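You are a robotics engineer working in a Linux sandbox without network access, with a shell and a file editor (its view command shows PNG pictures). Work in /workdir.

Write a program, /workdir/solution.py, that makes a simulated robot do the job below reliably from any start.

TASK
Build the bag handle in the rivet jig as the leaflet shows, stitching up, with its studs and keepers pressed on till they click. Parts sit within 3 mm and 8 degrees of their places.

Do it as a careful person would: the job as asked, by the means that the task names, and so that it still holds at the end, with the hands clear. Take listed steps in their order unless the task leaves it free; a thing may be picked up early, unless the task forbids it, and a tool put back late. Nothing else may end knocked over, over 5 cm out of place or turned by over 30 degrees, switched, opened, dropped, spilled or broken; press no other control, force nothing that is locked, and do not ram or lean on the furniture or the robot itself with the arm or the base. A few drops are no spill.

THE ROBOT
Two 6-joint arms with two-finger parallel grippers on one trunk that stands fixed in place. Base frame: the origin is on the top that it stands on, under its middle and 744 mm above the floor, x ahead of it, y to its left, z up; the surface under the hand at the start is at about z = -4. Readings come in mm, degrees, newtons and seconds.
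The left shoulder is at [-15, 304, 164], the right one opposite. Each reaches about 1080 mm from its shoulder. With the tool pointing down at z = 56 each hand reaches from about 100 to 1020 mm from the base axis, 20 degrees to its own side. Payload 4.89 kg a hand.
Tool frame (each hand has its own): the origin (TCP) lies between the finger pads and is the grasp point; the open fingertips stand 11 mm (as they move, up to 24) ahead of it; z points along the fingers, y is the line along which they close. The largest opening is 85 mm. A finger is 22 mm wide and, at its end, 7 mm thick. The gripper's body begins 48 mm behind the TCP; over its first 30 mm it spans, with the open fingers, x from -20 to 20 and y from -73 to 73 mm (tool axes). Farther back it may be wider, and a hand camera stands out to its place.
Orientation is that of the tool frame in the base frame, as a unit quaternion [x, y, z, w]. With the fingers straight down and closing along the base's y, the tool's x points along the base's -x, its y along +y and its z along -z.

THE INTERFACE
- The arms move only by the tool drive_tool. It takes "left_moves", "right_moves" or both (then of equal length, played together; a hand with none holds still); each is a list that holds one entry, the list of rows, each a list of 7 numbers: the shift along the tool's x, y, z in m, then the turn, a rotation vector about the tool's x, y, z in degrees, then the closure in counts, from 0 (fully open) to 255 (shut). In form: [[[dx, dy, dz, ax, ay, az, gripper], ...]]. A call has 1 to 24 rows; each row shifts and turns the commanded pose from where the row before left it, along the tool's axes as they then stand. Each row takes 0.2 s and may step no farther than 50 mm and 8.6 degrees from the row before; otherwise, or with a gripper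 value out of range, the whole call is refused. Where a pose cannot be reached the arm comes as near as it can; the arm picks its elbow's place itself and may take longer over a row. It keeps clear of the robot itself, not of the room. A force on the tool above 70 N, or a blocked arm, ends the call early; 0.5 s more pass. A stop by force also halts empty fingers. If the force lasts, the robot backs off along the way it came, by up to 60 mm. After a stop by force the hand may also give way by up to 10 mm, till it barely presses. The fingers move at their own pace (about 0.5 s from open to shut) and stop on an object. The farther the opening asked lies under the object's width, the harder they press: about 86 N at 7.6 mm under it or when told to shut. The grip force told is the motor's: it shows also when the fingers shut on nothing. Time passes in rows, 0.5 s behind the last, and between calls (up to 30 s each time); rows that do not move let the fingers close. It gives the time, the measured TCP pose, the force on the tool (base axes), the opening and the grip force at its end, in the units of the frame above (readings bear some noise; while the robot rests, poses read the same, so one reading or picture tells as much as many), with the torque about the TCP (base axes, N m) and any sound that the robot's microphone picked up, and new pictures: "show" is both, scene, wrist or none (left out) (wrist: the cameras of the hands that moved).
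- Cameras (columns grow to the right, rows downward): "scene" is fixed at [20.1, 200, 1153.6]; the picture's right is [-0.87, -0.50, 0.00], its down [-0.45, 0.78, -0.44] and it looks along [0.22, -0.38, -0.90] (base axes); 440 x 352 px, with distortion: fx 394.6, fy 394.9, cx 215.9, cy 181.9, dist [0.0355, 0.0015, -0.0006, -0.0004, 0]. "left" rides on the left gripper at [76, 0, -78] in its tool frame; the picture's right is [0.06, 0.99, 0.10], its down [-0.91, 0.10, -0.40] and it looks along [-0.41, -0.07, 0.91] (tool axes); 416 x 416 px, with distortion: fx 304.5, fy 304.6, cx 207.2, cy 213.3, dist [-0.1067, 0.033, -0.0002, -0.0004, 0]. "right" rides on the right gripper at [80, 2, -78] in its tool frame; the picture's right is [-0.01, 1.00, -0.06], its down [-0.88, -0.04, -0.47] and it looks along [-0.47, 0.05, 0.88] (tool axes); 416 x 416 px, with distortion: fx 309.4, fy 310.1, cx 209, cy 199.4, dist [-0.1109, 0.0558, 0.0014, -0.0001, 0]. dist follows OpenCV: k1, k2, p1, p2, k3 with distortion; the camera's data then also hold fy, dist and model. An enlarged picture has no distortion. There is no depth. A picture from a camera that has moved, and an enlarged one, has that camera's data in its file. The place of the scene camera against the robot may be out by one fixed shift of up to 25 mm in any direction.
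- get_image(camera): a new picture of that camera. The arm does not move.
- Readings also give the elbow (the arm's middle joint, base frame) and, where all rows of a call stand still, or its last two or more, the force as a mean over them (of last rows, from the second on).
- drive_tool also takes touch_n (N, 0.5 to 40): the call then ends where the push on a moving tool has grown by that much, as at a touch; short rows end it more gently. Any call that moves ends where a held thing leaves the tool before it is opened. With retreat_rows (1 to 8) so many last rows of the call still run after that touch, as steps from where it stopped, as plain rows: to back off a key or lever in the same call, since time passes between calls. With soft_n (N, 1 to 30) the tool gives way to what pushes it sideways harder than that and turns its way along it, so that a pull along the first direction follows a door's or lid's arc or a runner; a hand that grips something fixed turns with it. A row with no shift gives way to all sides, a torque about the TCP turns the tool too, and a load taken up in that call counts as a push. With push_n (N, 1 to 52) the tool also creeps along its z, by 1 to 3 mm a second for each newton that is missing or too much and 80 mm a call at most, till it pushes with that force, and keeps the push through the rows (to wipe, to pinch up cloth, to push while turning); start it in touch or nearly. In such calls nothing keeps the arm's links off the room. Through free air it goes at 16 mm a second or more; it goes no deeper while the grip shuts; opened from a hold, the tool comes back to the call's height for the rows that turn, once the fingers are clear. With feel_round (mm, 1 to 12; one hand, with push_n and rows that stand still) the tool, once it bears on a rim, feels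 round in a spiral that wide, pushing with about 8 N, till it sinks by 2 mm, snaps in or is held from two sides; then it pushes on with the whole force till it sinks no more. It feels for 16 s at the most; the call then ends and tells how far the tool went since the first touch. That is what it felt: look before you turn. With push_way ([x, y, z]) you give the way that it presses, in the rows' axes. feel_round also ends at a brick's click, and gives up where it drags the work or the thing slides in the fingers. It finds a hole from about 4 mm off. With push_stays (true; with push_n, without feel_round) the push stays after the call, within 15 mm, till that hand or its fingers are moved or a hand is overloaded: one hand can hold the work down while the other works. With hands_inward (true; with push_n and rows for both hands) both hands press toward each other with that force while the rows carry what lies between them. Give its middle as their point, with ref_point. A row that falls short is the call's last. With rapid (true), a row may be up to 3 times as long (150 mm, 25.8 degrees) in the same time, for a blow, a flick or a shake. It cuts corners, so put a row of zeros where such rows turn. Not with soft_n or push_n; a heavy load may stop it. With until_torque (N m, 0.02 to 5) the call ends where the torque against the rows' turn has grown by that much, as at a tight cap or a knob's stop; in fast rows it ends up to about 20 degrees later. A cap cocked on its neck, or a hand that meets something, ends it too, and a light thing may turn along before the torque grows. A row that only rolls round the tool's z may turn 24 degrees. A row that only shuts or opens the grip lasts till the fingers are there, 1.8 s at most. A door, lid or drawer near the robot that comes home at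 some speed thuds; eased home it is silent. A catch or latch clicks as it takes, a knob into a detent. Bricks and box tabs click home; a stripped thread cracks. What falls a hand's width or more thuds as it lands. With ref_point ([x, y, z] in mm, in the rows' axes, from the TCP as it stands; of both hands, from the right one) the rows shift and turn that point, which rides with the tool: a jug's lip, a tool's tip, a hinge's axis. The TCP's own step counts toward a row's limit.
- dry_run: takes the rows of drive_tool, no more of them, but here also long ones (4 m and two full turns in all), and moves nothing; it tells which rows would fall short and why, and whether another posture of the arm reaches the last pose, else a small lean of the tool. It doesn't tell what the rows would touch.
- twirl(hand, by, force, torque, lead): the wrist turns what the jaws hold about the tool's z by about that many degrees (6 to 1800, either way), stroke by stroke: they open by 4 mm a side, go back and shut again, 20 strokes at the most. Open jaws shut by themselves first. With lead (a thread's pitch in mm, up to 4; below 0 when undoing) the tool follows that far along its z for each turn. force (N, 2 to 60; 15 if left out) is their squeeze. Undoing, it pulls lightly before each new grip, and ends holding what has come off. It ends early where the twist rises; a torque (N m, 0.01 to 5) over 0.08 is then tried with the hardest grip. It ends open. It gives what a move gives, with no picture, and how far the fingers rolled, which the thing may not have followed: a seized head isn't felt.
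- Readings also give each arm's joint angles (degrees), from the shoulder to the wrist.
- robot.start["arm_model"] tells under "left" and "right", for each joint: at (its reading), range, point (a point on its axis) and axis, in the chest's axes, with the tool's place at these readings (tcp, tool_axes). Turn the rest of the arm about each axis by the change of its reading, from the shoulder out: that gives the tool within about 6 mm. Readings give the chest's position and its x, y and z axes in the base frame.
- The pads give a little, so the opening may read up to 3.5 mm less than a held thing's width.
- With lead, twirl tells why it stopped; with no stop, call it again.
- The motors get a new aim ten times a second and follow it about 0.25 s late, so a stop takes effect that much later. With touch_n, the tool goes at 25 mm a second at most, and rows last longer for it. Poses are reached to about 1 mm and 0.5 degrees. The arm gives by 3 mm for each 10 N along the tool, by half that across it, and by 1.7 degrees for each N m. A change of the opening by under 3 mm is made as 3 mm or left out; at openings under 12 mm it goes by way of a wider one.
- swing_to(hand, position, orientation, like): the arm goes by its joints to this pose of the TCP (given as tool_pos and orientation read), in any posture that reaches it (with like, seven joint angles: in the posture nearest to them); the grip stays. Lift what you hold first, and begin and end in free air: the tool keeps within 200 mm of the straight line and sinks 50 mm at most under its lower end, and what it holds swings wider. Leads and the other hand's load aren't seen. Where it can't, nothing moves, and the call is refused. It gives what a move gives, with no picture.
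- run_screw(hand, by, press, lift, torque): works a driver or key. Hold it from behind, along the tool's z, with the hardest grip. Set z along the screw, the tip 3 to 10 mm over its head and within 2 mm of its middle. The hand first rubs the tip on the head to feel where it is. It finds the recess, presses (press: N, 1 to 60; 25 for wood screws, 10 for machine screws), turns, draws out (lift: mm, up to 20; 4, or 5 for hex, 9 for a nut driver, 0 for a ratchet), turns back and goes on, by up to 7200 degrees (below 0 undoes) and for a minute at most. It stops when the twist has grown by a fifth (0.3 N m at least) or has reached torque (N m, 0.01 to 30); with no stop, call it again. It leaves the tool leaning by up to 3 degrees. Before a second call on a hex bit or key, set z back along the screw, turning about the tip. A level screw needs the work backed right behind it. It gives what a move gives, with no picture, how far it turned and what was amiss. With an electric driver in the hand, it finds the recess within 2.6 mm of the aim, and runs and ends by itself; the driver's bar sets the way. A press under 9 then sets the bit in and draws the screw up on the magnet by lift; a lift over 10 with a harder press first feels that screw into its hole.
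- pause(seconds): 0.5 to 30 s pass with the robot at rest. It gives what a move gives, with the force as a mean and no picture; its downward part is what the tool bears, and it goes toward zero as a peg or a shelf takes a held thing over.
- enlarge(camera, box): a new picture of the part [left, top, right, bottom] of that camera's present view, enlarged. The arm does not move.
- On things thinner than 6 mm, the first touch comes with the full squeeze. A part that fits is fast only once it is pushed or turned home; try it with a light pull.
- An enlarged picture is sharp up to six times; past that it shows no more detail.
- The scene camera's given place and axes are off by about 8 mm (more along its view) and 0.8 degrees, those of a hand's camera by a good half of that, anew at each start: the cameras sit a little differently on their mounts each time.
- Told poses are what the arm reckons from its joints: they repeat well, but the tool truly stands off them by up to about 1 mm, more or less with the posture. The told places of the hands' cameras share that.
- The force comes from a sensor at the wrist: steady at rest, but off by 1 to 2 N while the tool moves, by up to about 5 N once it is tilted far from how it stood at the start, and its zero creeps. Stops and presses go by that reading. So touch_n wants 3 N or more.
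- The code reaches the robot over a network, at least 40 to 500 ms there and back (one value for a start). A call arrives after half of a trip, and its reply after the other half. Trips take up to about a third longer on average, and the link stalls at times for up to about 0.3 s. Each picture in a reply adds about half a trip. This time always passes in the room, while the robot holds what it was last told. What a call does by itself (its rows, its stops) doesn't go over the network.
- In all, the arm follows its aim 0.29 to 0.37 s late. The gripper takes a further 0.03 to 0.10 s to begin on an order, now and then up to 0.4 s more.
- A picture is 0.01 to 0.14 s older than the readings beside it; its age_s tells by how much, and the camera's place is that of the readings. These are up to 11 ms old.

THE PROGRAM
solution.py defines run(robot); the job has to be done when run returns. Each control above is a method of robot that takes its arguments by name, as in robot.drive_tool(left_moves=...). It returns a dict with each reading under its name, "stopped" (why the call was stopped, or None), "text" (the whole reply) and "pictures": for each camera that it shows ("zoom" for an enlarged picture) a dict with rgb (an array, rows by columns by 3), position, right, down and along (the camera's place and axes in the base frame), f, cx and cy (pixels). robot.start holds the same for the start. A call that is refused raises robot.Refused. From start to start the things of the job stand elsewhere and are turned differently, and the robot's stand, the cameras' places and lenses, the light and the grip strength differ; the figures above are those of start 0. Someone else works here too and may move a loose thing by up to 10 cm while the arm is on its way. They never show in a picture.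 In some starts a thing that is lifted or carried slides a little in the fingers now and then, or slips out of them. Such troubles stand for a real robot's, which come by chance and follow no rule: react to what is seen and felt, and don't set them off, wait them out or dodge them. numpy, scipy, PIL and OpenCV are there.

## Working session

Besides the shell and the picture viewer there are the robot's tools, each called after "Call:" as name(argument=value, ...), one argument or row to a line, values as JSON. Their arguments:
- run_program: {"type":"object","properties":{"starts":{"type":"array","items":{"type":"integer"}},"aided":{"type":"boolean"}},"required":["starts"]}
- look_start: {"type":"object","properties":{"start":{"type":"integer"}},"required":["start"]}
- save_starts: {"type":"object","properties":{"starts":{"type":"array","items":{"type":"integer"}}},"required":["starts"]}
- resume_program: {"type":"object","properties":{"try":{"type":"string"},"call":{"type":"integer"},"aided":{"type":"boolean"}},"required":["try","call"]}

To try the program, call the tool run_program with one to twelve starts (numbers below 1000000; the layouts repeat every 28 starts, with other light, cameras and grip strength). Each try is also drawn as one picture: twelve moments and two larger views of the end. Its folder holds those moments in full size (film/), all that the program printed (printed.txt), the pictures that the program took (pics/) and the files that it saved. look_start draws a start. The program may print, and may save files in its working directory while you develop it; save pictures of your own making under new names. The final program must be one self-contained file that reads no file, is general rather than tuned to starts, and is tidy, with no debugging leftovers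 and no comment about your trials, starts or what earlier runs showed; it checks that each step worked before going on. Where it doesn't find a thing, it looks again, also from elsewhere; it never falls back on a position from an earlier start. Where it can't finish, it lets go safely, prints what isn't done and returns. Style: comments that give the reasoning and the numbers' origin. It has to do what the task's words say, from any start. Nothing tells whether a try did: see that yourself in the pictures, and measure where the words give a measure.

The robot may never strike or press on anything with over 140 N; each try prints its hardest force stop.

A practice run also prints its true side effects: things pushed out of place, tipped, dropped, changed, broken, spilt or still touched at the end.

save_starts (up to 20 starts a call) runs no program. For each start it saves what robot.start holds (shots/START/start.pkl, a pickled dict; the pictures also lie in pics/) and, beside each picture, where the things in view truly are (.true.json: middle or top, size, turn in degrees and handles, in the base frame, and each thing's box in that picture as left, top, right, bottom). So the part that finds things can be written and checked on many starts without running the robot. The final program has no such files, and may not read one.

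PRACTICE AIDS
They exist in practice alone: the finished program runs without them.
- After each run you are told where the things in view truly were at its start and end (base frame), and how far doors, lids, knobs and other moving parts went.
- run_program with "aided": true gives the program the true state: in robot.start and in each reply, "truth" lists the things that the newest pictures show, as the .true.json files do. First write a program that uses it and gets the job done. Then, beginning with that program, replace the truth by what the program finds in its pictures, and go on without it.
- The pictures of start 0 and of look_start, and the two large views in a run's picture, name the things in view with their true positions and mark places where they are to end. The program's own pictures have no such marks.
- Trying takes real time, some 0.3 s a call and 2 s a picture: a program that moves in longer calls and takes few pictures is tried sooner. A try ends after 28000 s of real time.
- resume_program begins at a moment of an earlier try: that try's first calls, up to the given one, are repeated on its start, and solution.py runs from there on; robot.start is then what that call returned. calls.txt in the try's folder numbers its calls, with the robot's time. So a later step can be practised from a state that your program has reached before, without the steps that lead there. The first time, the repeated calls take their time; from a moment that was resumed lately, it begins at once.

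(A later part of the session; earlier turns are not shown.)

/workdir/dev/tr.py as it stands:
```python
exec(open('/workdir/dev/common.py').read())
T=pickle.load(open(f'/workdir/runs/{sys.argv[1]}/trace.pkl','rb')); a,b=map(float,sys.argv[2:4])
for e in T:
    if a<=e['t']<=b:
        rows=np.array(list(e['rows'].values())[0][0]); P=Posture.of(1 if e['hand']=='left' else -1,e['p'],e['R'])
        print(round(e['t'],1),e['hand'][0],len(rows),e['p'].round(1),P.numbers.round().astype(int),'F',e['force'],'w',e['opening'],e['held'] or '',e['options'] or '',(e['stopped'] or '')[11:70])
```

Call:
run_program(
  starts=[220,227,228,229,230,231,232,233],
)

```text
start 220: the program ran to its end; ended at 912 s after 565 calls; force stops 0; side effects: none; picture: runs/048_start220/film.png
truly, at the start (base frame, mm): stitched black top strip middle [333.0, 507.0, 16.0], turned -174.0 degrees; red core strip middle [333.0, 576.0, 16.0], turned 22.0 degrees; beige lining strip middle [336.0, 446.0, 16.0], turned 12.0 degrees; brown ring tab middle [275.0, -224.0, 17.0], turned -31.0 degrees; brown ring tab middle [321.0, -185.0, 17.0], turned -50.0 degrees; brass rivet post middle [533.0, -207.0, 7.0], turned 129.0 degrees; brass keeper middle [373.0, 52.0, 3.0], turned 109.0 degrees; brass keeper middle [314.0, 282.0, 3.0], turned 144.0 degrees; silver dome stud middle [338.0, -340.0, 4.0], turned 17.0 degrees; leaflet middle [583.0, 199.0, 140.0], turned -79.0 degrees
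truly, at the end (base frame, mm): stitched black top strip middle [250.0, 134.0, 22.0], turned 99.0 degrees; red core strip middle [250.0, 134.0, 25.0], turned -81.0 degrees; beige lining strip middle [250.0, 134.0, 29.0], turned -81.0 degrees; brown ring tab middle [227.0, 278.0, 25.0], turned 100.0 degrees; brown ring tab middle [274.0, -10.0, 25.0], turned -81.0 degrees; brass keeper middle [265.0, 44.0, 28.0], turned 99.0 degrees; brass keeper middle [235.0, 224.0, 28.0], turned 99.0 degrees; silver dome stud middle [230.0, 257.0, 38.0], turned -177.0 degrees; silver dome stud middle [241.0, 190.0, 38.0], turned -97.0 degrees; leather rest middle [334.0, 511.0, 6.0], turned -91.0 degrees; leaflet middle [583.0, 199.0, 140.0], turned -79.0 degrees; tab rest middle [294.0, -206.0, 6.0], turned -49.0 degrees
The handle is built; all studs and keepers have clicked.

start 227: the program ran to its end; ended at 1553 s after 831 calls; force stops 0; side effects: none; picture: runs/048_start227/film.png
truly, at the start (base frame, mm): beige lining strip middle [247.0, 255.0, 19.0], turned -177.0 degrees; red core strip middle [248.0, 372.0, 19.0], turned -178.0 degrees; stitched black top strip middle [239.0, 312.0, 19.0], turned -169.0 degrees; brown ring tab middle [395.0, -351.0, 18.0], turned -45.0 degrees; brown ring tab middle [441.0, -305.0, 18.0], turned -22.0 degrees; brass rivet post middle [490.0, -413.0, 8.0], turned -31.0 degrees; brass rivet post middle [416.0, -141.0, 8.0], turned -131.0 degrees; brass rivet post middle [253.0, -366.0, 8.0], turned -110.0 degrees; brass rivet post middle [500.0, -63.0, 8.0], turned -5.0 degrees; brass rivet post middle [462.0, -484.0, 8.0], turned -157.0 degrees; brass keeper middle [539.0, -270.0, 4.0], turned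 -26.0 degrees; brass keeper middle [292.0, -472.0, 4.0], turned 141.0 degrees; silver dome stud middle [286.0, -333.0, 5.0], turned 119.0 degrees; silver dome stud middle [567.0, -311.0, 5.0], turned -42.0 degrees; silver dome stud middle [664.0, -354.0, 5.0], turned -116.0 degrees; silver dome stud middle [118.0, -151.0, 5.0], turned 22.0 degrees
truly, at the end (base frame, mm): red core strip middle [296.0, -57.0, 26.0], turned 101.0 degrees; stitched black top strip middle [295.0, -57.0, 30.0], turned 101.0 degrees; brown ring tab middle [269.0, 82.0, 26.0], turned 101.0 degrees; brown ring tab middle [321.0, -195.0, 26.0], turned -80.0 degrees; brass keeper middle [279.0, 30.0, 28.0], turned 101.0 degrees; silver dome stud middle [317.0, -176.0, 38.0], turned -16.0 degrees; silver dome stud middle [273.0, 63.0, 38.0], turned -22.0 degrees; tab rest middle [414.0, -331.0, 8.0], turned -45.0 degrees; leather rest middle [243.0, 314.0, 8.0], turned -92.0 degrees
Trying again: the beige strip slipped out of the fingers.
Trying again: the beige strip could not be got between the fingers.
Trying again: the stitched strip slipped out of the fingers.
Trying again: the stitched strip lay with its stitching down.
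Trying again: the stitched strip slipped out of the fingers.
Trying again: the stitched strip slipped out of the fingers.
Trying again: the stitched strip lay with its stitching down.
Trying again: the dome stud slipped out of the fingers.
Trying again: the keeper slipped out of the fingers.
The handle is built; all studs and keepers have clicked.

start 228: the program ran to its end; ended at 1492 s after 796 calls; force stops 0; side effects: none; picture: runs/048_start228/film.png
truly, at the start (base frame, mm): beige lining strip middle [370.0, 411.0, 19.0], turned -1.0 degrees; red core strip middle [370.0, 467.0, 19.0], turned -175.0 degrees; stitched black top strip middle [362.0, 345.0, 19.0], turned 173.0 degrees; brown ring tab middle [205.0, -223.0, 19.0], turned -108.0 degrees; brown ring tab middle [265.0, -242.0, 19.0], turned -108.0 degrees; brass rivet post middle [395.0, -71.0, 9.0], turned -38.0 degrees; brass keeper middle [441.0, -20.0, 5.0], turned -132.0 degrees; silver dome stud middle [164.0, -77.0, 6.0], turned -76.0 degrees; silver dome stud middle [442.0, 214.0, 6.0], turned 57.0 degrees; silver dome stud middle [421.0, -207.0, 6.0], turned -132.0 degrees; leaflet middle [622.0, -63.0, 143.0], turned -94.0 degrees; leather rest middle [366.0, 406.0, 9.0], turned -92.0 degrees; tab rest middle [236.0, -230.0, 8.0], turned -108.0 degrees
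truly, at the end (base frame, mm): beige lining strip middle [274.0, 54.0, 23.0], turned -98.0 degrees; red core strip middle [274.0, 54.0, 27.0], turned 82.0 degrees; stitched black top strip middle [274.0, 54.0, 30.0], turned 82.0 degrees; brown ring tab middle [254.0, -82.0, 27.0], turned -98.0 degrees; brown ring tab middle [294.0, 192.0, 27.0], turned 82.0 degrees; brass keeper middle [261.0, -31.0, 29.0], turned -98.0 degrees; brass keeper middle [286.0, 140.0, 29.0], turned -98.0 degrees; silver dome stud middle [257.0, -63.0, 38.0], turned -6.0 degrees; silver dome stud middle [291.0, 172.0, 38.0], turned 37.0 degrees; silver dome stud middle [274.0, 54.0, 38.0], turned -67.0 degrees; silver dome stud middle [282.0, 108.0, 38.0], turned -26.0 degrees; silver dome stud middle [266.0, 1.0, 38.0], turned -66.0 degrees; leather rest middle [366.0, 406.0, 9.0], turned -92.0 degrees; tab rest middle [236.0, -230.0, 8.0], turned -108.0 degrees
Trying again: the rivet post slipped out of the fingers.
Trying again: the rivet post slipped out of the fingers.
The handle is built; all studs and keepers have clicked.

start 229: the program ran to its end; ended at 799 s after 500 calls; force stops 0; side effects: none; picture: runs/048_start229/film.png
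truly, at the start (base frame, mm): stitched black top strip middle [373.0, 496.0, 19.0], turned 31.0 degrees; red core strip middle [358.0, 553.0, 19.0], turned -161.0 degrees; beige lining strip middle [397.0, 437.0, 19.0], turned 26.0 degrees; brown ring tab middle [287.0, -228.0, 18.0], turned -99.0 degrees; brass rivet post middle [437.0, 8.0, 9.0], turned 117.0 degrees; brass rivet post middle [200.0, 114.0, 9.0], turned -115.0 degrees; brass rivet post middle [376.0, 42.0, 9.0], turned 160.0 degrees; brass rivet post middle [425.0, -153.0, 9.0], turned -34.0 degrees; brass keeper middle [447.0, -109.0, 5.0], turned -14.0 degrees; brass keeper middle [493.0, -224.0, 5.0], turned -131.0 degrees; silver dome stud middle [388.0, -108.0, 6.0], turned -90.0 degrees; silver dome stud middle [424.0, 79.0, 6.0], turned -63.0 degrees; silver dome stud middle [419.0, -304.0, 6.0], turned -129.0 degrees; silver dome stud middle [354.0, 111.0, 6.0], turned 97.0 degrees; leaflet middle [636.0, 183.0, 131.0], turned -80.0 degrees; leather rest middle [376.0, 497.0, 8.0], turned -68.0 degrees
truly, at the end (base frame, mm): stitched black top strip middle [280.0, 114.0, 23.0], turned -86.0 degrees; beige lining strip middle [279.0, 114.0, 30.0], turned -86.0 degrees; brown ring tab middle [270.0, 253.0, 26.0], turned 94.0 degrees; brown ring tab middle [289.0, -26.0, 26.0], turned -86.0 degrees; brass rivet post middle [287.0, -6.0, 28.0], turned 67.0 degrees; brass rivet post middle [283.0, 59.0, 28.0], turned 160.0 degrees; brass rivet post middle [280.0, 113.0, 28.0], turned -7.0 degrees; brass keeper middle [273.0, 202.0, 29.0], turned 94.0 degrees; brass keeper middle [285.0, 26.0, 29.0], turned -86.0 degrees; silver dome stud middle [287.0, -6.0, 39.0], turned -122.0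 degrees; silver dome stud middle [280.0, 113.0, 39.0], turned -49.0 degrees; silver dome stud middle [283.0, 59.0, 39.0], turned -22.0 degrees; silver dome stud middle [276.0, 169.0, 39.0], turned -36.0 degrees; silver dome stud middle [272.0, 234.0, 39.0], turned 81.0 degrees; leather rest middle [376.0, 497.0, 8.0], turned -68.0 degrees; tab rest middle [258.0, -197.0, 8.0], turned -111.0 degrees
The handle is built; all studs and keepers have clicked.

start 230: the program ran to its end; ended at 2218 s after 1181 calls; force stops 13, the hardest at 149 N; side effects: pressed on the robot itself with the arm or base; picture: runs/048_start230/film.png
truly, at the start (base frame, mm): beige lining strip middle [315.0, 396.0, 19.0], turned -8.0 degrees; stitched black top strip middle [318.0, 451.0, 19.0], turned -13.0 degrees; brown ring tab middle [52.0, -121.0, 18.0], turned -146.0 degrees; brown ring tab middle [113.0, -147.0, 18.0], turned -131.0 degrees; brass keeper middle [178.0, -178.0, 4.0], turned 163.0 degrees; brass keeper middle [368.0, 84.0, 4.0], turned -3.0 degrees; silver dome stud middle [387.0, -44.0, 5.0], turned -75.0 degrees; leaflet middle [568.0, -12.0, 131.0], turned -102.0 degrees; leather rest middle [319.0, 452.0, 8.0], turned -93.0 degrees
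truly, at the end (base frame, mm): stitched black top strip middle [267.0, 106.0, 28.0], turned 79.0 degrees; brown ring tab middle [293.0, 239.0, 25.0], turned 79.0 degrees; brown ring tab middle [240.0, -28.0, 25.0], turned -102.0 degrees; brass keeper middle [283.0, 189.0, 27.0], turned -101.0 degrees; brass keeper middle [250.0, 23.0, 27.0], turned 79.0 degrees; silver dome stud middle [290.0, 220.0, 37.0], turned -169.0 degrees; leather rest middle [319.0, 447.0, 8.0], turned -93.0 degrees
Trying again: the rivet post was not gripped as planned.
Trying again: the stitched strip slipped out of the fingers.
Trying again: the stitched strip slipped out of the fingers.
Trying again: the stitched strip lay with its stitching down.
Trying again: the dome stud slipped out of the fingers.
The handle is built; all studs and keepers have clicked.

start 231: the program ran to its end; ended at 1086 s after 668 calls; force stops 0; side effects: none; picture: runs/048_start231/film.png
truly, at the start (base frame, mm): beige lining strip middle [264.0, 261.0, 11.0], turned 173.0 degrees; red core strip middle [274.0, 380.0, 11.0], turned -21.0 degrees; stitched black top strip middle [266.0, 316.0, 11.0], turned 176.0 degrees; brown ring tab middle [266.0, -263.0, 11.0], turned -103.0 degrees; brown ring tab middle [327.0, -277.0, 11.0], turned -103.0 degrees; brass keeper middle [482.0, -343.0, -2.0], turned -137.0 degrees; silver dome stud middle [402.0, -314.0, -1.0], turned 22.0 degrees; silver dome stud middle [372.0, -65.0, -1.0], turned 70.0 degrees; silver dome stud middle [369.0, -153.0, -1.0], turned 157.0 degrees; silver dome stud middle [196.0, -103.0, -1.0], turned 105.0 degrees; silver dome stud middle [396.0, -373.0, -1.0], turned 57.0 degrees; leaflet middle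 [639.0, -20.0, 126.0], turned -94.0 degrees
truly, at the end (base frame, mm): beige lining strip middle [281.0, -5.0, 16.0], turned 93.0 degrees; red core strip middle [281.0, -6.0, 19.0], turned -87.0 degrees; stitched black top strip middle [281.0, -6.0, 23.0], turned -87.0 degrees; brown ring tab middle [289.0, -143.0, 19.0], turned -87.0 degrees; brown ring tab middle [273.0, 132.0, 19.0], turned 93.0 degrees; brass keeper middle [276.0, 79.0, 21.0], turned 93.0 degrees; brass keeper middle [286.0, -92.0, 21.0], turned -87.0 degrees; silver dome stud middle [287.0, -123.0, 31.0], turned 45.0 degrees; silver dome stud middle [281.0, -6.0, 31.0], turned 71.0 degrees; silver dome stud middle [277.0, 48.0, 31.0], turned -149.0 degrees; silver dome stud middle [274.0, 112.0, 31.0], turned 79.0 degrees; silver dome stud middle [283.0, -60.0, 31.0], turned 131.0 degrees; leather rest middle [268.0, 318.0, 1.0], turned -93.0 degrees; tab rest middle [297.0, -267.0, 1.0], turned -103.0 degrees
Trying again: the rivet post slipped out of the fingers.
Trying again: the core strip slipped out of the fingers.
Trying again: the dome stud was not gripped as planned.
Trying again: the keeper slipped out of the fingers.
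The handle is built; all studs and keepers have clicked.

start 232: the program ran to its end; ended at 854 s after 517 calls; force stops 0; side effects: none; picture: runs/048_start232/film.png
truly, at the start (base frame, mm): beige lining strip middle [221.0, 173.0, 9.0], turned -18.0 degrees; red core strip middle [254.0, 297.0, 9.0], turned 177.0 degrees; stitched black top strip middle [241.0, 233.0, 9.0], turned -19.0 degrees; brown ring tab middle [350.0, -461.0, 10.0], turned -82.0 degrees; brown ring tab middle [398.0, -423.0, 10.0], turned -51.0 degrees; brass rivet post middle [460.0, -208.0, 0.0], turned 137.0 degrees; brass rivet post middle [500.0, -280.0, 0.0], turned -118.0 degrees; brass rivet post middle [389.0, -217.0, 0.0], turned -140.0 degrees; brass keeper middle [394.0, -159.0, -4.0], turned 53.0 degrees; brass keeper middle [448.0, -135.0, -4.0], turned -98.0 degrees; silver dome stud middle [350.0, -46.0, -3.0], turned -22.0 degrees; silver dome stud middle [468.0, -341.0, -3.0], turned 70.0 degrees; silver dome stud middle [422.0, -496.0, -3.0], turned -59.0 degrees; leaflet middle [606.0, 7.0, 126.0], turned -81.0 degrees
truly, at the end (base frame, mm): beige lining strip middle [261.0, -111.0, 14.0], turned -76.0 degrees; stitched black top strip middle [261.0, -111.0, 21.0], turned -76.0 degrees; brown ring tab middle [295.0, -249.0, 18.0], turned -76.0 degrees; brown ring tab middle [227.0, 28.0, 18.0], turned 104.0 degrees; brass keeper middle [283.0, -197.0, 20.0], turned 105.0 degrees; brass keeper middle [240.0, -24.0, 20.0], turned -76.0 degrees; silver dome stud middle [261.0, -111.0, 30.0], turned -27.0 degrees; silver dome stud middle [247.0, -56.0, 30.0], turned -3.0 degrees; tab rest middle [378.0, -440.0, -1.0], turned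 -51.0 degrees; leather rest middle [236.0, 232.0, -1.0], turned -107.0 degrees
The handle is built; all studs and keepers have clicked.

start 233: the program ran to its end; ended at 870 s after 527 calls; force stops 3, the hardest at 71 N; side effects: none; picture: runs/048_start233/film.png
truly, at the start (base frame, mm): beige lining strip middle [488.0, 324.0, 11.0], turned -176.0 degrees; red core strip middle [484.0, 394.0, 11.0], turned 8.0 degrees; stitched black top strip middle [484.0, 268.0, 11.0], turned -180.0 degrees; brown ring tab middle [93.0, -138.0, 10.0], turned -135.0 degrees; brown ring tab middle [137.0, -181.0, 10.0], turned -135.0 degrees; brass keeper middle [233.0, 85.0, -3.0], turned 11.0 degrees; silver dome stud middle [453.0, 47.0, -2.0], turned 176.0 degrees; silver dome stud middle [411.0, -279.0, -2.0], turned 8.0 degrees; leather rest middle [487.0, 328.0, 0.0], turned -90.0 degrees; leaflet middle [630.0, -35.0, 115.0], turned -93.0 degrees
truly, at the end (base frame, mm): beige lining strip middle [282.0, 36.0, 16.0], turned 78.0 degrees; red core strip middle [282.0, 36.0, 20.0], turned -102.0 degrees; stitched black top strip middle [282.0, 38.0, 24.0], turned -102.0 degrees; brown ring tab middle [314.0, 183.0, 20.0], turned 78.0 degrees; brown ring tab middle [249.0, -110.0, 20.0], turned -102.0 degrees; brass rivet post middle [254.0, -89.0, 21.0], turned -145.0 degrees; brass keeper middle [302.0, 129.0, 22.0], turned 78.0 degrees; brass keeper middle [262.0, -54.0, 22.0], turned 77.0 degrees; silver dome stud middle [282.0, 37.0, 33.0], turned -30.0 degrees; silver dome stud middle [310.0, 162.0, 33.0], turned 11.0 degrees; leather rest middle [487.0, 328.0, 0.0], turned -90.0 degrees
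The handle is built; all studs and keepers have clicked.
```

```bash
cd /workdir && grep -n "leant\|blocked\|its limit\|MISHAP" runs/048_start230/notes.txt | sed -E 's/ +/ /g; s/\(the readings.*//; s/the force on the tool passed its//' | cut -c1-200 | head -40; grep -c "its limit" runs/048_start233/notes.txt;  grep "its limit" runs/048_start233/notes.txt | cut -c1-60
```

```text
23:MISHAP the rivet post was not gripped as planned [424. 250.3 27.2] 200.4
135:MISHAP the stitched strip slipped out of the fingers [333.3 447.3 157.5] 574.1
146:MISHAP the stitched strip slipped out of the fingers [357. 439.4 106. ] 609.5
270:MISHAP the stitched strip lay with its stitching down [251.9 197.4 427.2] 1601.3
278: >> 1617.9 the right wrist leant on something, up to 80 N | stopped in row 13 (right hand): the arm was blocked (hand on something outside)
280: >> 1619.1 the right wrist leant on something, up to 49 N
281: >> 1620.4 the right wrist leant on something, up to 77 N | stopped in row 4 (right hand): the arm was blocked (hand on something outside)
282: >> 1625.2 the right forearm leant on something, up to 68 N | stopped in row 19 (right hand):  limit at 89 N 
283:travel off right stopped in row 19 (right hand):  limit at 89 N 
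284: >> 1626.6 the right forearm leant on something, up to 74 N | stopped in row 4 (right hand):  limit at 87 N 
285: >> 1628.2 the right forearm leant on something, up to 68 N | stopped in row 3 (right hand):  limit at 91 N 
286:travel off right stopped in row 3 (right hand):  limit at 91 N 
287: >> 1629.9 the right forearm leant on something, up to 52 N
288: >> 1631.4 the right forearm leant on something, up to 107 N | stopped in row 3 (right hand):  limit at 136 N 
289:travel off right stopped in row 3 (right hand):  limit at 136 N 
290: >> 1632.7 the right forearm leant on something, up to 75 N | stopped in row 3 (right hand):  limit at 85 N 
291: >> 1634.2 the right forearm leant on something, up to 69 N | stopped in row 3 (right hand):  limit at 91 N 
292:travel off right stopped in row 3 (right hand):  limit at 91 N 
293: >> 1635.8 the right forearm leant on something, up to 39 N | stopped in row 4 (right hand): the arm was blocked (hand on the other arm)
294: >> 1637.2 the right wrist leant on something, up to 64 N
295: >> 1638.9 the right forearm leant on something, up to 68 N | stopped in row 4 (right hand):  limit at 87 N 
296:travel off right stopped in row 4 (right hand):  limit at 87 N 
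297: >> 1640.5 the right forearm leant on something, up to 55 N | stopped in row 5 (right hand): the arm was blocked (hand on the other arm)
298: >> 1641.6 the right wrist leant on something, up to 70 N | stopped in row 2 (right hand): the arm was blocked (hand on the other arm)
299:travel off right stopped in row 2 (right hand): the arm was blocked (hand on the other arm); the commanded pose is now the measured one [ 26.4 -34.7 1.5]
300: >> 1642.6 the left upper arm leant on something, up to 38 N | stopped in row 2 (left hand): the arm was blocked (upper arm on the other arm)
301: >> 1644.0 the right wrist leant on something, up to 44 N | stopped in row 3 (right hand): the arm was blocked (hand on the other arm)
302:travel off right stopped in row 3 (right hand): the arm was blocked (hand on the other arm); the commanded pose is now the measured one [ 23.6 -27.2 6.5]
303: >> 1645.1 the right wrist leant on something, up to 21 N
305: >> 1648.0 the right forearm leant on something, up to 66 N | stopped in row 5 (right hand):  limit at 92 N 
306:travel off right stopped in row 5 (right hand):  limit at 92 N 
307: >> 1650.0 the right forearm leant on something, up to 39 N
308: >> 1654.8 the right forearm leant on something, up to 70 N | stopped in row 18 (right hand):  limit at 94 N 
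309:travel off right stopped in row 18 (right hand):  limit at 94 N 
310: >> 1656.2 the right forearm leant on something, up to 65 N | stopped in row 4 (right hand):  limit at 90 N 
311: >> 1657.8 the right forearm leant on something, up to 104 N | stopped in row 4 (right hand):  limit at 120 N 
312:travel off right stopped in row 4 (right hand):  limit at 120 N 
313: >> 1659.5 the right wrist leant on something, up to 463 N | stopped in row 4 (right hand):  limit at 149 N 
314: >> 1662.0 the right forearm leant on something, up to 53 N | stopped in row 8 (right hand): the arm was blocked
315:travel off right stopped in row 8 (right hand): the arm was blocked; the commanded pose is now the measured one [-236.58 -324.93 119.4 ]
3
   >> 553.3 stopped in row 2 (right hand): the force on the 
   >> 674.1 heard: snap | stopped in row 4 (left hand): the 
   >> 795.3 heard: snap | stopped in row 4 (left hand): the 
```

```bash
cd /workdir && sed -n 146,282p runs/048_start230/notes.txt | sed -E 's/ +/ /g; s/no way (\w+) \[.*\]/no way \1/' | cut -c1-150 | uniq -c | awk '{ if ($0 ~ /no way/) n+=$1; else { if (n) print "  (no way x" n ")"; n=0; print } }'; python3 dev/tr.py 048_start230 1575 1626 | cut -c1-120
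```

```text
      1 MISHAP the stitched strip slipped out of the fingers [357. 439.4 106. ] 609.5
      1 view 85 left [301.71 473.38 302.13] 931 t 615.2
      1 view 86 left [365.29 413.42 327.25] 837 t 619.2
      1 hover black 1.0 [356.06 439.48 17.59] left 0 25 0 (180, 0, 0) t 623.5
      1 inspect 87 black [344.43 441.09 16.93] [-11.63 1.61 -0.66] yaw 0.06 slant 0.0 trust 0.0 0.0 stray
      1 hover black 0.95 [359.44 456.74 -0.3 ] left 0 25 0 (0, 0, 0) t 626.6
      1 inspect 88 black [314.97 454.18 -2.57] [-44.46 -2.56 -2.27] yaw 0.2 slant 0.0 trust 0.0 0.0 stray
      1 view 89 left [ 226.65 -130.81 310.09] 650 t 633.6
      1 view 90 left [ 373.26 -190.26 315.07] 578 t 638.1
      1 view 91 left [228.27 708.29 326.3 ] 485 t 647.6
      1 view 92 left [536.52 375.12 295.22] 433 t 658.3
      1 hover black 0.39 [346.36 458.72 -0.3 ] left 0 25 0 (180, 0, 0) t 662.5
      1 inspect 93 black [356.75 455.4 17.35] [10.39 -3.31 17.65] yaw -0.14 slant 0.01 trust 0.0 0.0 stray
      1 view 94 left [140.72 220.73 322.77] 323 t 684.3
      1 view 95 right [ 464.28 -176.15 332.51] 229 t 698.1
      1 hover black 0.22 [318.13 369.87 17.7 ] left 0 25 0 (180, 0, 0) t 702.7
      1 inspect 96 black [336.34 374.24 16.74] [18.21 4.36 -0.96] yaw 3.95 slant 0.0 trust 0.0 0.0 
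      1 view 97 right [541.79 -94.72 326. ] 80 t 713.3
      1 view 98 right [490.55 194.41 337.01] 42 t 726.1
      1 hover black 0.95 [350.47 464.09 -0.3 ] left 0 25 0 (180, 0, 0) t 731.1
      1 inspect 99 black [315.94 458.32 -1.65] [-34.53 -5.78 -1.36] yaw -2.54 slant 0.0 trust 0.0 0.0 stray
      1 view 100 left [626.96 641.67 274.7 ] 0 t 749.5
      1 view 101 left [168.66 711.85 318.08] 0 t 766.7
      1 view 102 right [126.25 33.82 321.99] 0 t 782.0
      1 view 103 right [ 56.54 70.46 285.47] 0 t 786.1
      1 view 104 right [ 452.61 -172.16 306.77] 0 t 790.7
      1 view 105 left [559.64 193.58 315.22] 0 t 802.5
      1 hover black 0.14 [383.93 493.87 17.7 ] left 0 25 0 (0, 0, 0) t 810.9
      1 inspect 106 black [367.92 469.74 18.89] [-16.01 -24.13 1.19] yaw 1.26 slant 5.09 trust 0.17 0.26 stray
      1 view 107 left [512.68 620.96 240.65] 0 t 815.7
      1 view 108 left [ 75.39 727.77 296.36] 0 t 820.2
      1 hover black 0.18 [158.77 507.13 17.7 ] left 100 25 0 (0, -8, 0) t 825.5
      1 inspect 109 black [ 23.49 502.3 19.15] [-135.28 -4.84 1.45] yaw 0.24 slant 0.0 trust 0.0 0.65 stray
      2 no grasp black [ 23.49 502.3 19.15]
      1 view 110 right [ 401.05 -176.77 337.52] 0 t 841.8
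      1 view 111 right [ 366.49 -501.66 252.52] 0 t 847.6
      1 hover black 0.19 [ 159.65 -324.86 17.7 ] right 100 25 0 (0, 0, 8) t 853.0
      1 inspect 112 black [ 134.33 -441.23 17.06] [ -25.33 -116.38 -0.65] yaw -6.26 slant 0.0 trust 0.0 0.14 stray
      1 view 113 left [116.95 340.21 318.08] 0 t 861.9
      1 view 114 left [517.82 243.26 237.35] 0 t 867.1
      1 view 115 left [ 51.89 92.88 312.01] 0 t 872.4
      1 view 116 left [558.09 233.23 270.5 ] 0 t 878.2
      1 view 117 left [528.64 648.45 248.01] 0 t 884.1
      1 view 118 right [ 446.57 -136.49 311.02] 0 t 894.1
      1 view 119 left [242.28 657.56 272.86] 0 t 914.6
      1 view 120 left [546.4 253.97 310.56] 0 t 934.6
      1 view 121 right [542.53 164.59 334.71] 0 t 955.9
      1 view 122 right [ 55.97 50.24 255.77] 0 t 965.5
      1 view 123 left [ 50.86 651.8 240.82] 0 t 984.1
      1 view 124 left [ 482.04 -153.16 288.68] 0 t 995.3
      1 view 125 left [616.21 610.15 251.56] 0 t 1003.9
      1 hover black 0.14 [342.25 446.83 -0.3 ] left 0 25 0 (0, 0, 0) t 1009.9
      1 inspect 126 black [325.78 440.01 -3.23] [-16.46 -6.82 -2.93] yaw 0.81 slant 0.0 trust 0.0 0.0 stray
      1 view 127 left [243.24 290.28 247.06] 0 t 1021.2
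      1 view 128 right [ 75.59 12.7 281.63] 0 t 1034.7
      1 view 129 right [ 253.18 -510.66 268.07] 0 t 1041.1
      1 view 130 right [ 505.45 -185.45 319.47] 0 t 1045.9
      1 view 131 left [305.28 681.14 277.49] 0 t 1054.4
      1 view 132 left [ 79.63 2.27 268.77] 0 t 1062.9
      1 view 133 left [ 79.58 -72.18 261.96] 0 t 1066.8
      1 view 134 left [628.08 518.14 329.86] 0 t 1087.4
      1 view 135 right [ 518.62 -165.82 320. ] 0 t 1095.7
      1 view 136 right [ 182.43 -225.01 331.74] 0 t 1101.3
      1 view 137 right [ 521.43 -104.3 306.86] 0 t 1108.0
      1 view 138 right [315.48 260.06 267.26] 0 t 1113.8
      1 hover black 0.17 [149.72 520.89 17.7 ] left 100 25 0 (0, -8, 0) t 1125.4
      1 inspect 139 black [127.91 519.59 27.46] [-21.82 -1.3 9.76] yaw 5.7 slant 3.82 trust 0.0 0.18 stray
      1 view 140 left [249.28 686.67 275.26] 0 t 1130.3
      1 view 141 left [ 486.19 -149.69 323.15] 0 t 1138.5
      1 view 142 left [608.41 216.06 302.43] 0 t 1147.7
      1 view 143 left [506.9 541.73 301.44] 0 t 1153.3
      1 view 144 left [ 66.58 700.84 246.48] 0 t 1161.7
      1 view 145 left [ 52.9 -53.17 304.86] 0 t 1177.9
      1 view 146 right [ 507.13 -129.55 283.38] 0 t 1192.9
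      1 view 147 left [201.55 315.06 285.95] 0 t 1202.4
      1 view 148 right [ 130.79 -362.85 291.89] 0 t 1209.8
      1 view 149 right [509.26 2.51 285.33] 0 t 1218.5
      1 view 150 left [644.27 538.79 322.78] 0 t 1230.8
      1 view 151 left [563.22 170.74 326.4 ] 0 t 1235.3
      1 hover black 0.18 [513.66 435.85 17.7 ] left 0 25 0 (0, 0, 0) t 1241.4
      1 inspect 152 black [472.41 427.36 17.27] [-41.25 -8.49 -0.43] yaw -3.28 slant 0.0 trust 0.0 0.0 stray
      1 view 153 right [ 504.64 -263.85 305.21] 0 t 1252.3
      1 view 154 left [ 89.71 640.59 310.15] 0 t 1262.9
      1 view 155 left [ 95.91 -37.9 285.18] 0 t 1272.3
      1 view 156 left [128.49 -48.85 289.51] 0 t 1276.5
      1 view 157 left [261.49 374.13 246.99] 0 t 1285.1
      1 view 158 right [ 210.73 -205.61 335.75] 0 t 1293.0
      1 view 159 left [407.47 544.28 257.01] 0 t 1304.3
      1 view 160 right [ 448.03 -180.16 331.81] 0 t 1313.6
      1 view 161 left [652.66 562.76 316.13] 0 t 1321.9
      1 view 162 left [254.6 724.88 319.53] 0 t 1330.5
      1 hover black 0.15 [159.65 333.71 17.7 ] right -75 25 0 (0, 0, 0) t 1354.6
      1 inspect 163 black [138.19 344.95 26.54] [-21.46 11.24 8.84] yaw 4.95 slant 8.8 trust 0.0 0.17 stray
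      1 view 164 left [575.5 122.99 316.54] 0 t 1370.3
      1 view 165 left [ 455.12 -152.59 308.07] 0 t 1379.3
      1 view 166 left [ 50.63 204.99 309.11] 0 t 1385.6
      1 view 167 left [ 90.22 765.22 292.98] 0 t 1396.5
      1 view 168 right [ 443.36 -186.56 335.22] 0 t 1418.0
      1 view 169 left [299.55 353.35 271.7 ] 0 t 1435.7
      1 view 170 left [569.09 223.49 329.35] 0 t 1445.2
      1 view 171 right [ 474.85 -127.31 294.44] 0 t 1452.6
      1 view 172 right [495.55 159.54 280.78] 0 t 1460.8
      1 view 173 right [ 162.18 -316.13 271.98] 0 t 1469.7
      1 view 174 right [541.28 243.6 319.03] 0 t 1476.5
      1 view 175 right [545.04 -39.79 315.33] 0 t 1481.5
      1 view 176 left [503.02 555.76 303.64] 0 t 1490.8
      1 view 177 left [ 476.02 -163.28 302.97] 0 t 1498.2
      1 view 178 left [132.73 690.78 275.98] 0 t 1507.0
      1 view 179 left [ 63.75 -17.16 301.02] 0 t 1515.8
      1 hover black 0.11 [52.7 27.33 -0.3 ] left -75 25 0 (0, 0, 0) t 1520.8
      1 inspect 180 black [36.54 8.94 45.01] [-16.16 -18.39 45.3 ] yaw -4.91 slant 19.05 trust 0.0 0.37 stray
      1 view 181 left [291.32 516.6 256.81] 0 t 1527.0
      1 view 182 right [ 252.28 -448.32 301.58] 0 t 1537.7
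      1 view 183 right [542.07 101.43 313.06] 0 t 1548.2
      1 view 184 left [561.39 523.38 269.19] 0 t 1557.3
      1 hover black 0.24 [350.41 450.53 -0.3 ] left -75 25 0 (180, 0, 0) t 1560.4
      1 inspect 185 black [356.99 455.36 18.39] [ 6.58 4.83 18.68] yaw 0.27 slant 0.39 trust 0.36 1.0 stray
      1 hover black 1.0 [356.99 455.36 18.39] left -75 25 0 (180, 0, 0) t 1563.7
      1 inspect 186 black [356.89 455.25 20.08] [-0.09 -0.11 1.7 ] yaw -0.05 slant 1.12 trust 0.0 0.99 stray
      1  grip [ 0.32 0.16 -0.23] w -0.01 18.7 [0.4 1.6 0.7] [72.88 -0.01 21.62]
      1 held 187 [72.92 -0.14 22.43] [ 0.04 -0.25 0.81] [-0.03 -0.12 -0.16] trust 0.73 0.73 w 24.2
      1 turn over 347
      1  handover [-13.02 351.49 719.93 5.88 87.95 11.23] [ -57.57 627.16 117.77 -179.68 83.65 120.65] None 24.2 [ 2. 5.7 -0.1] [0.2 1.3 0.1]
      1 MISHAP the stitched strip lay with its stitching down [251.9 197.4 427.2] 1601.3
  (no way x7)
      1  >> 1617.9 the right wrist leant on something, up to 80 N | stopped in row 13 (right hand): the arm was blocked (hand on something outside)
      1 set down black [322.24 196. 357.51] 173.6 1617.9
      1  >> 1619.1 the right wrist leant on something, up to 49 N
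      1  >> 1620.4 the right wrist leant on something, up to 77 N | stopped in row 4 (right hand): the arm was blocked (hand on something outside)
      1  >> 1625.2 the right forearm leant on something, up to 68 N | stopped in row 19 (right hand): the force on the tool passed its limit at 89 N (the read
1584.3 l 20 [393.5 195.3 478.8] [-13 351 719   6  88  12] F [0.2 1.3 0.1] w 24.2 black  
1590.2 r 24 [ 161.9 -225.   451.9] [-20 401 421 -97  86  65] F [3.9 6.2 1.7] w 44.9   
1595.8 r 24 [260.7 195.  355.3] [ -57  627  115 -180   84  121] F [ 1.9  5.7 -0.3] w 44.9   
1599.8 r 16 [251.8 197.4 427.4] [ -58  628  187 -180   84  120] F [ 2.   5.8 -0.3] w 44.9  {'touch_n': 8} 
1601.3 r 1 [251.9 197.4 427.2] [ -58  628  187 -180   84  120] F [ 2.   5.7 -0.1] w 24.2   
1602.5 l 1 [393.6 195.4 478.7] [-13 351 719   6  88  12] F [0.1 1.8 0.3] w 32.4   
1604.1 l 4 [392.2 197.5 502. ] [-13 349 743   6  88  11] F [-0.1  0.4 -0.4] w 32.4   
1605.5 l 3 [387.4 199.8 552.1] [-13 343 793   6  88  11] F [-1.1  0.7 -0.9] w 32.4   
1609.1 l 12 [388.9 425.4 335.2] [ 25 301 577   0  90   0] F [-0.1  1.1  0.4] w 32.4   
1614.7 r 24 [251.9 196.5 354.1] [ -58  627  114 -180   84  120] F [2.4 5.6 0.1] w 24.2 black {'touch_n': 4} 
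1617.9 r 24 [251.5 197.2 331.6] [ -58  628   91 -179   84  120] F [1.9 5.6 0.1] w 24.2 black {'touch_n': 4} row 13 (righ
1619.1 r 1 [251.6 197.3 331.6] [ -58  628   91 -180   84  120] F [ 2.   5.4 -0.5] w 32.4   
1620.4 r 4 [252.1 197.9 332. ] [ -58  628   91 -180   84  120] F [ 2.   5.4 -0.5] w 32.4   row 4 (right hand): the arm w
1625.2 r 24 [154.2   6.8 237.4] [-62 662 254 -86  94 105] F [-14.5  16.1   1.6] w 44.9   row 19 (right hand): the force 
```

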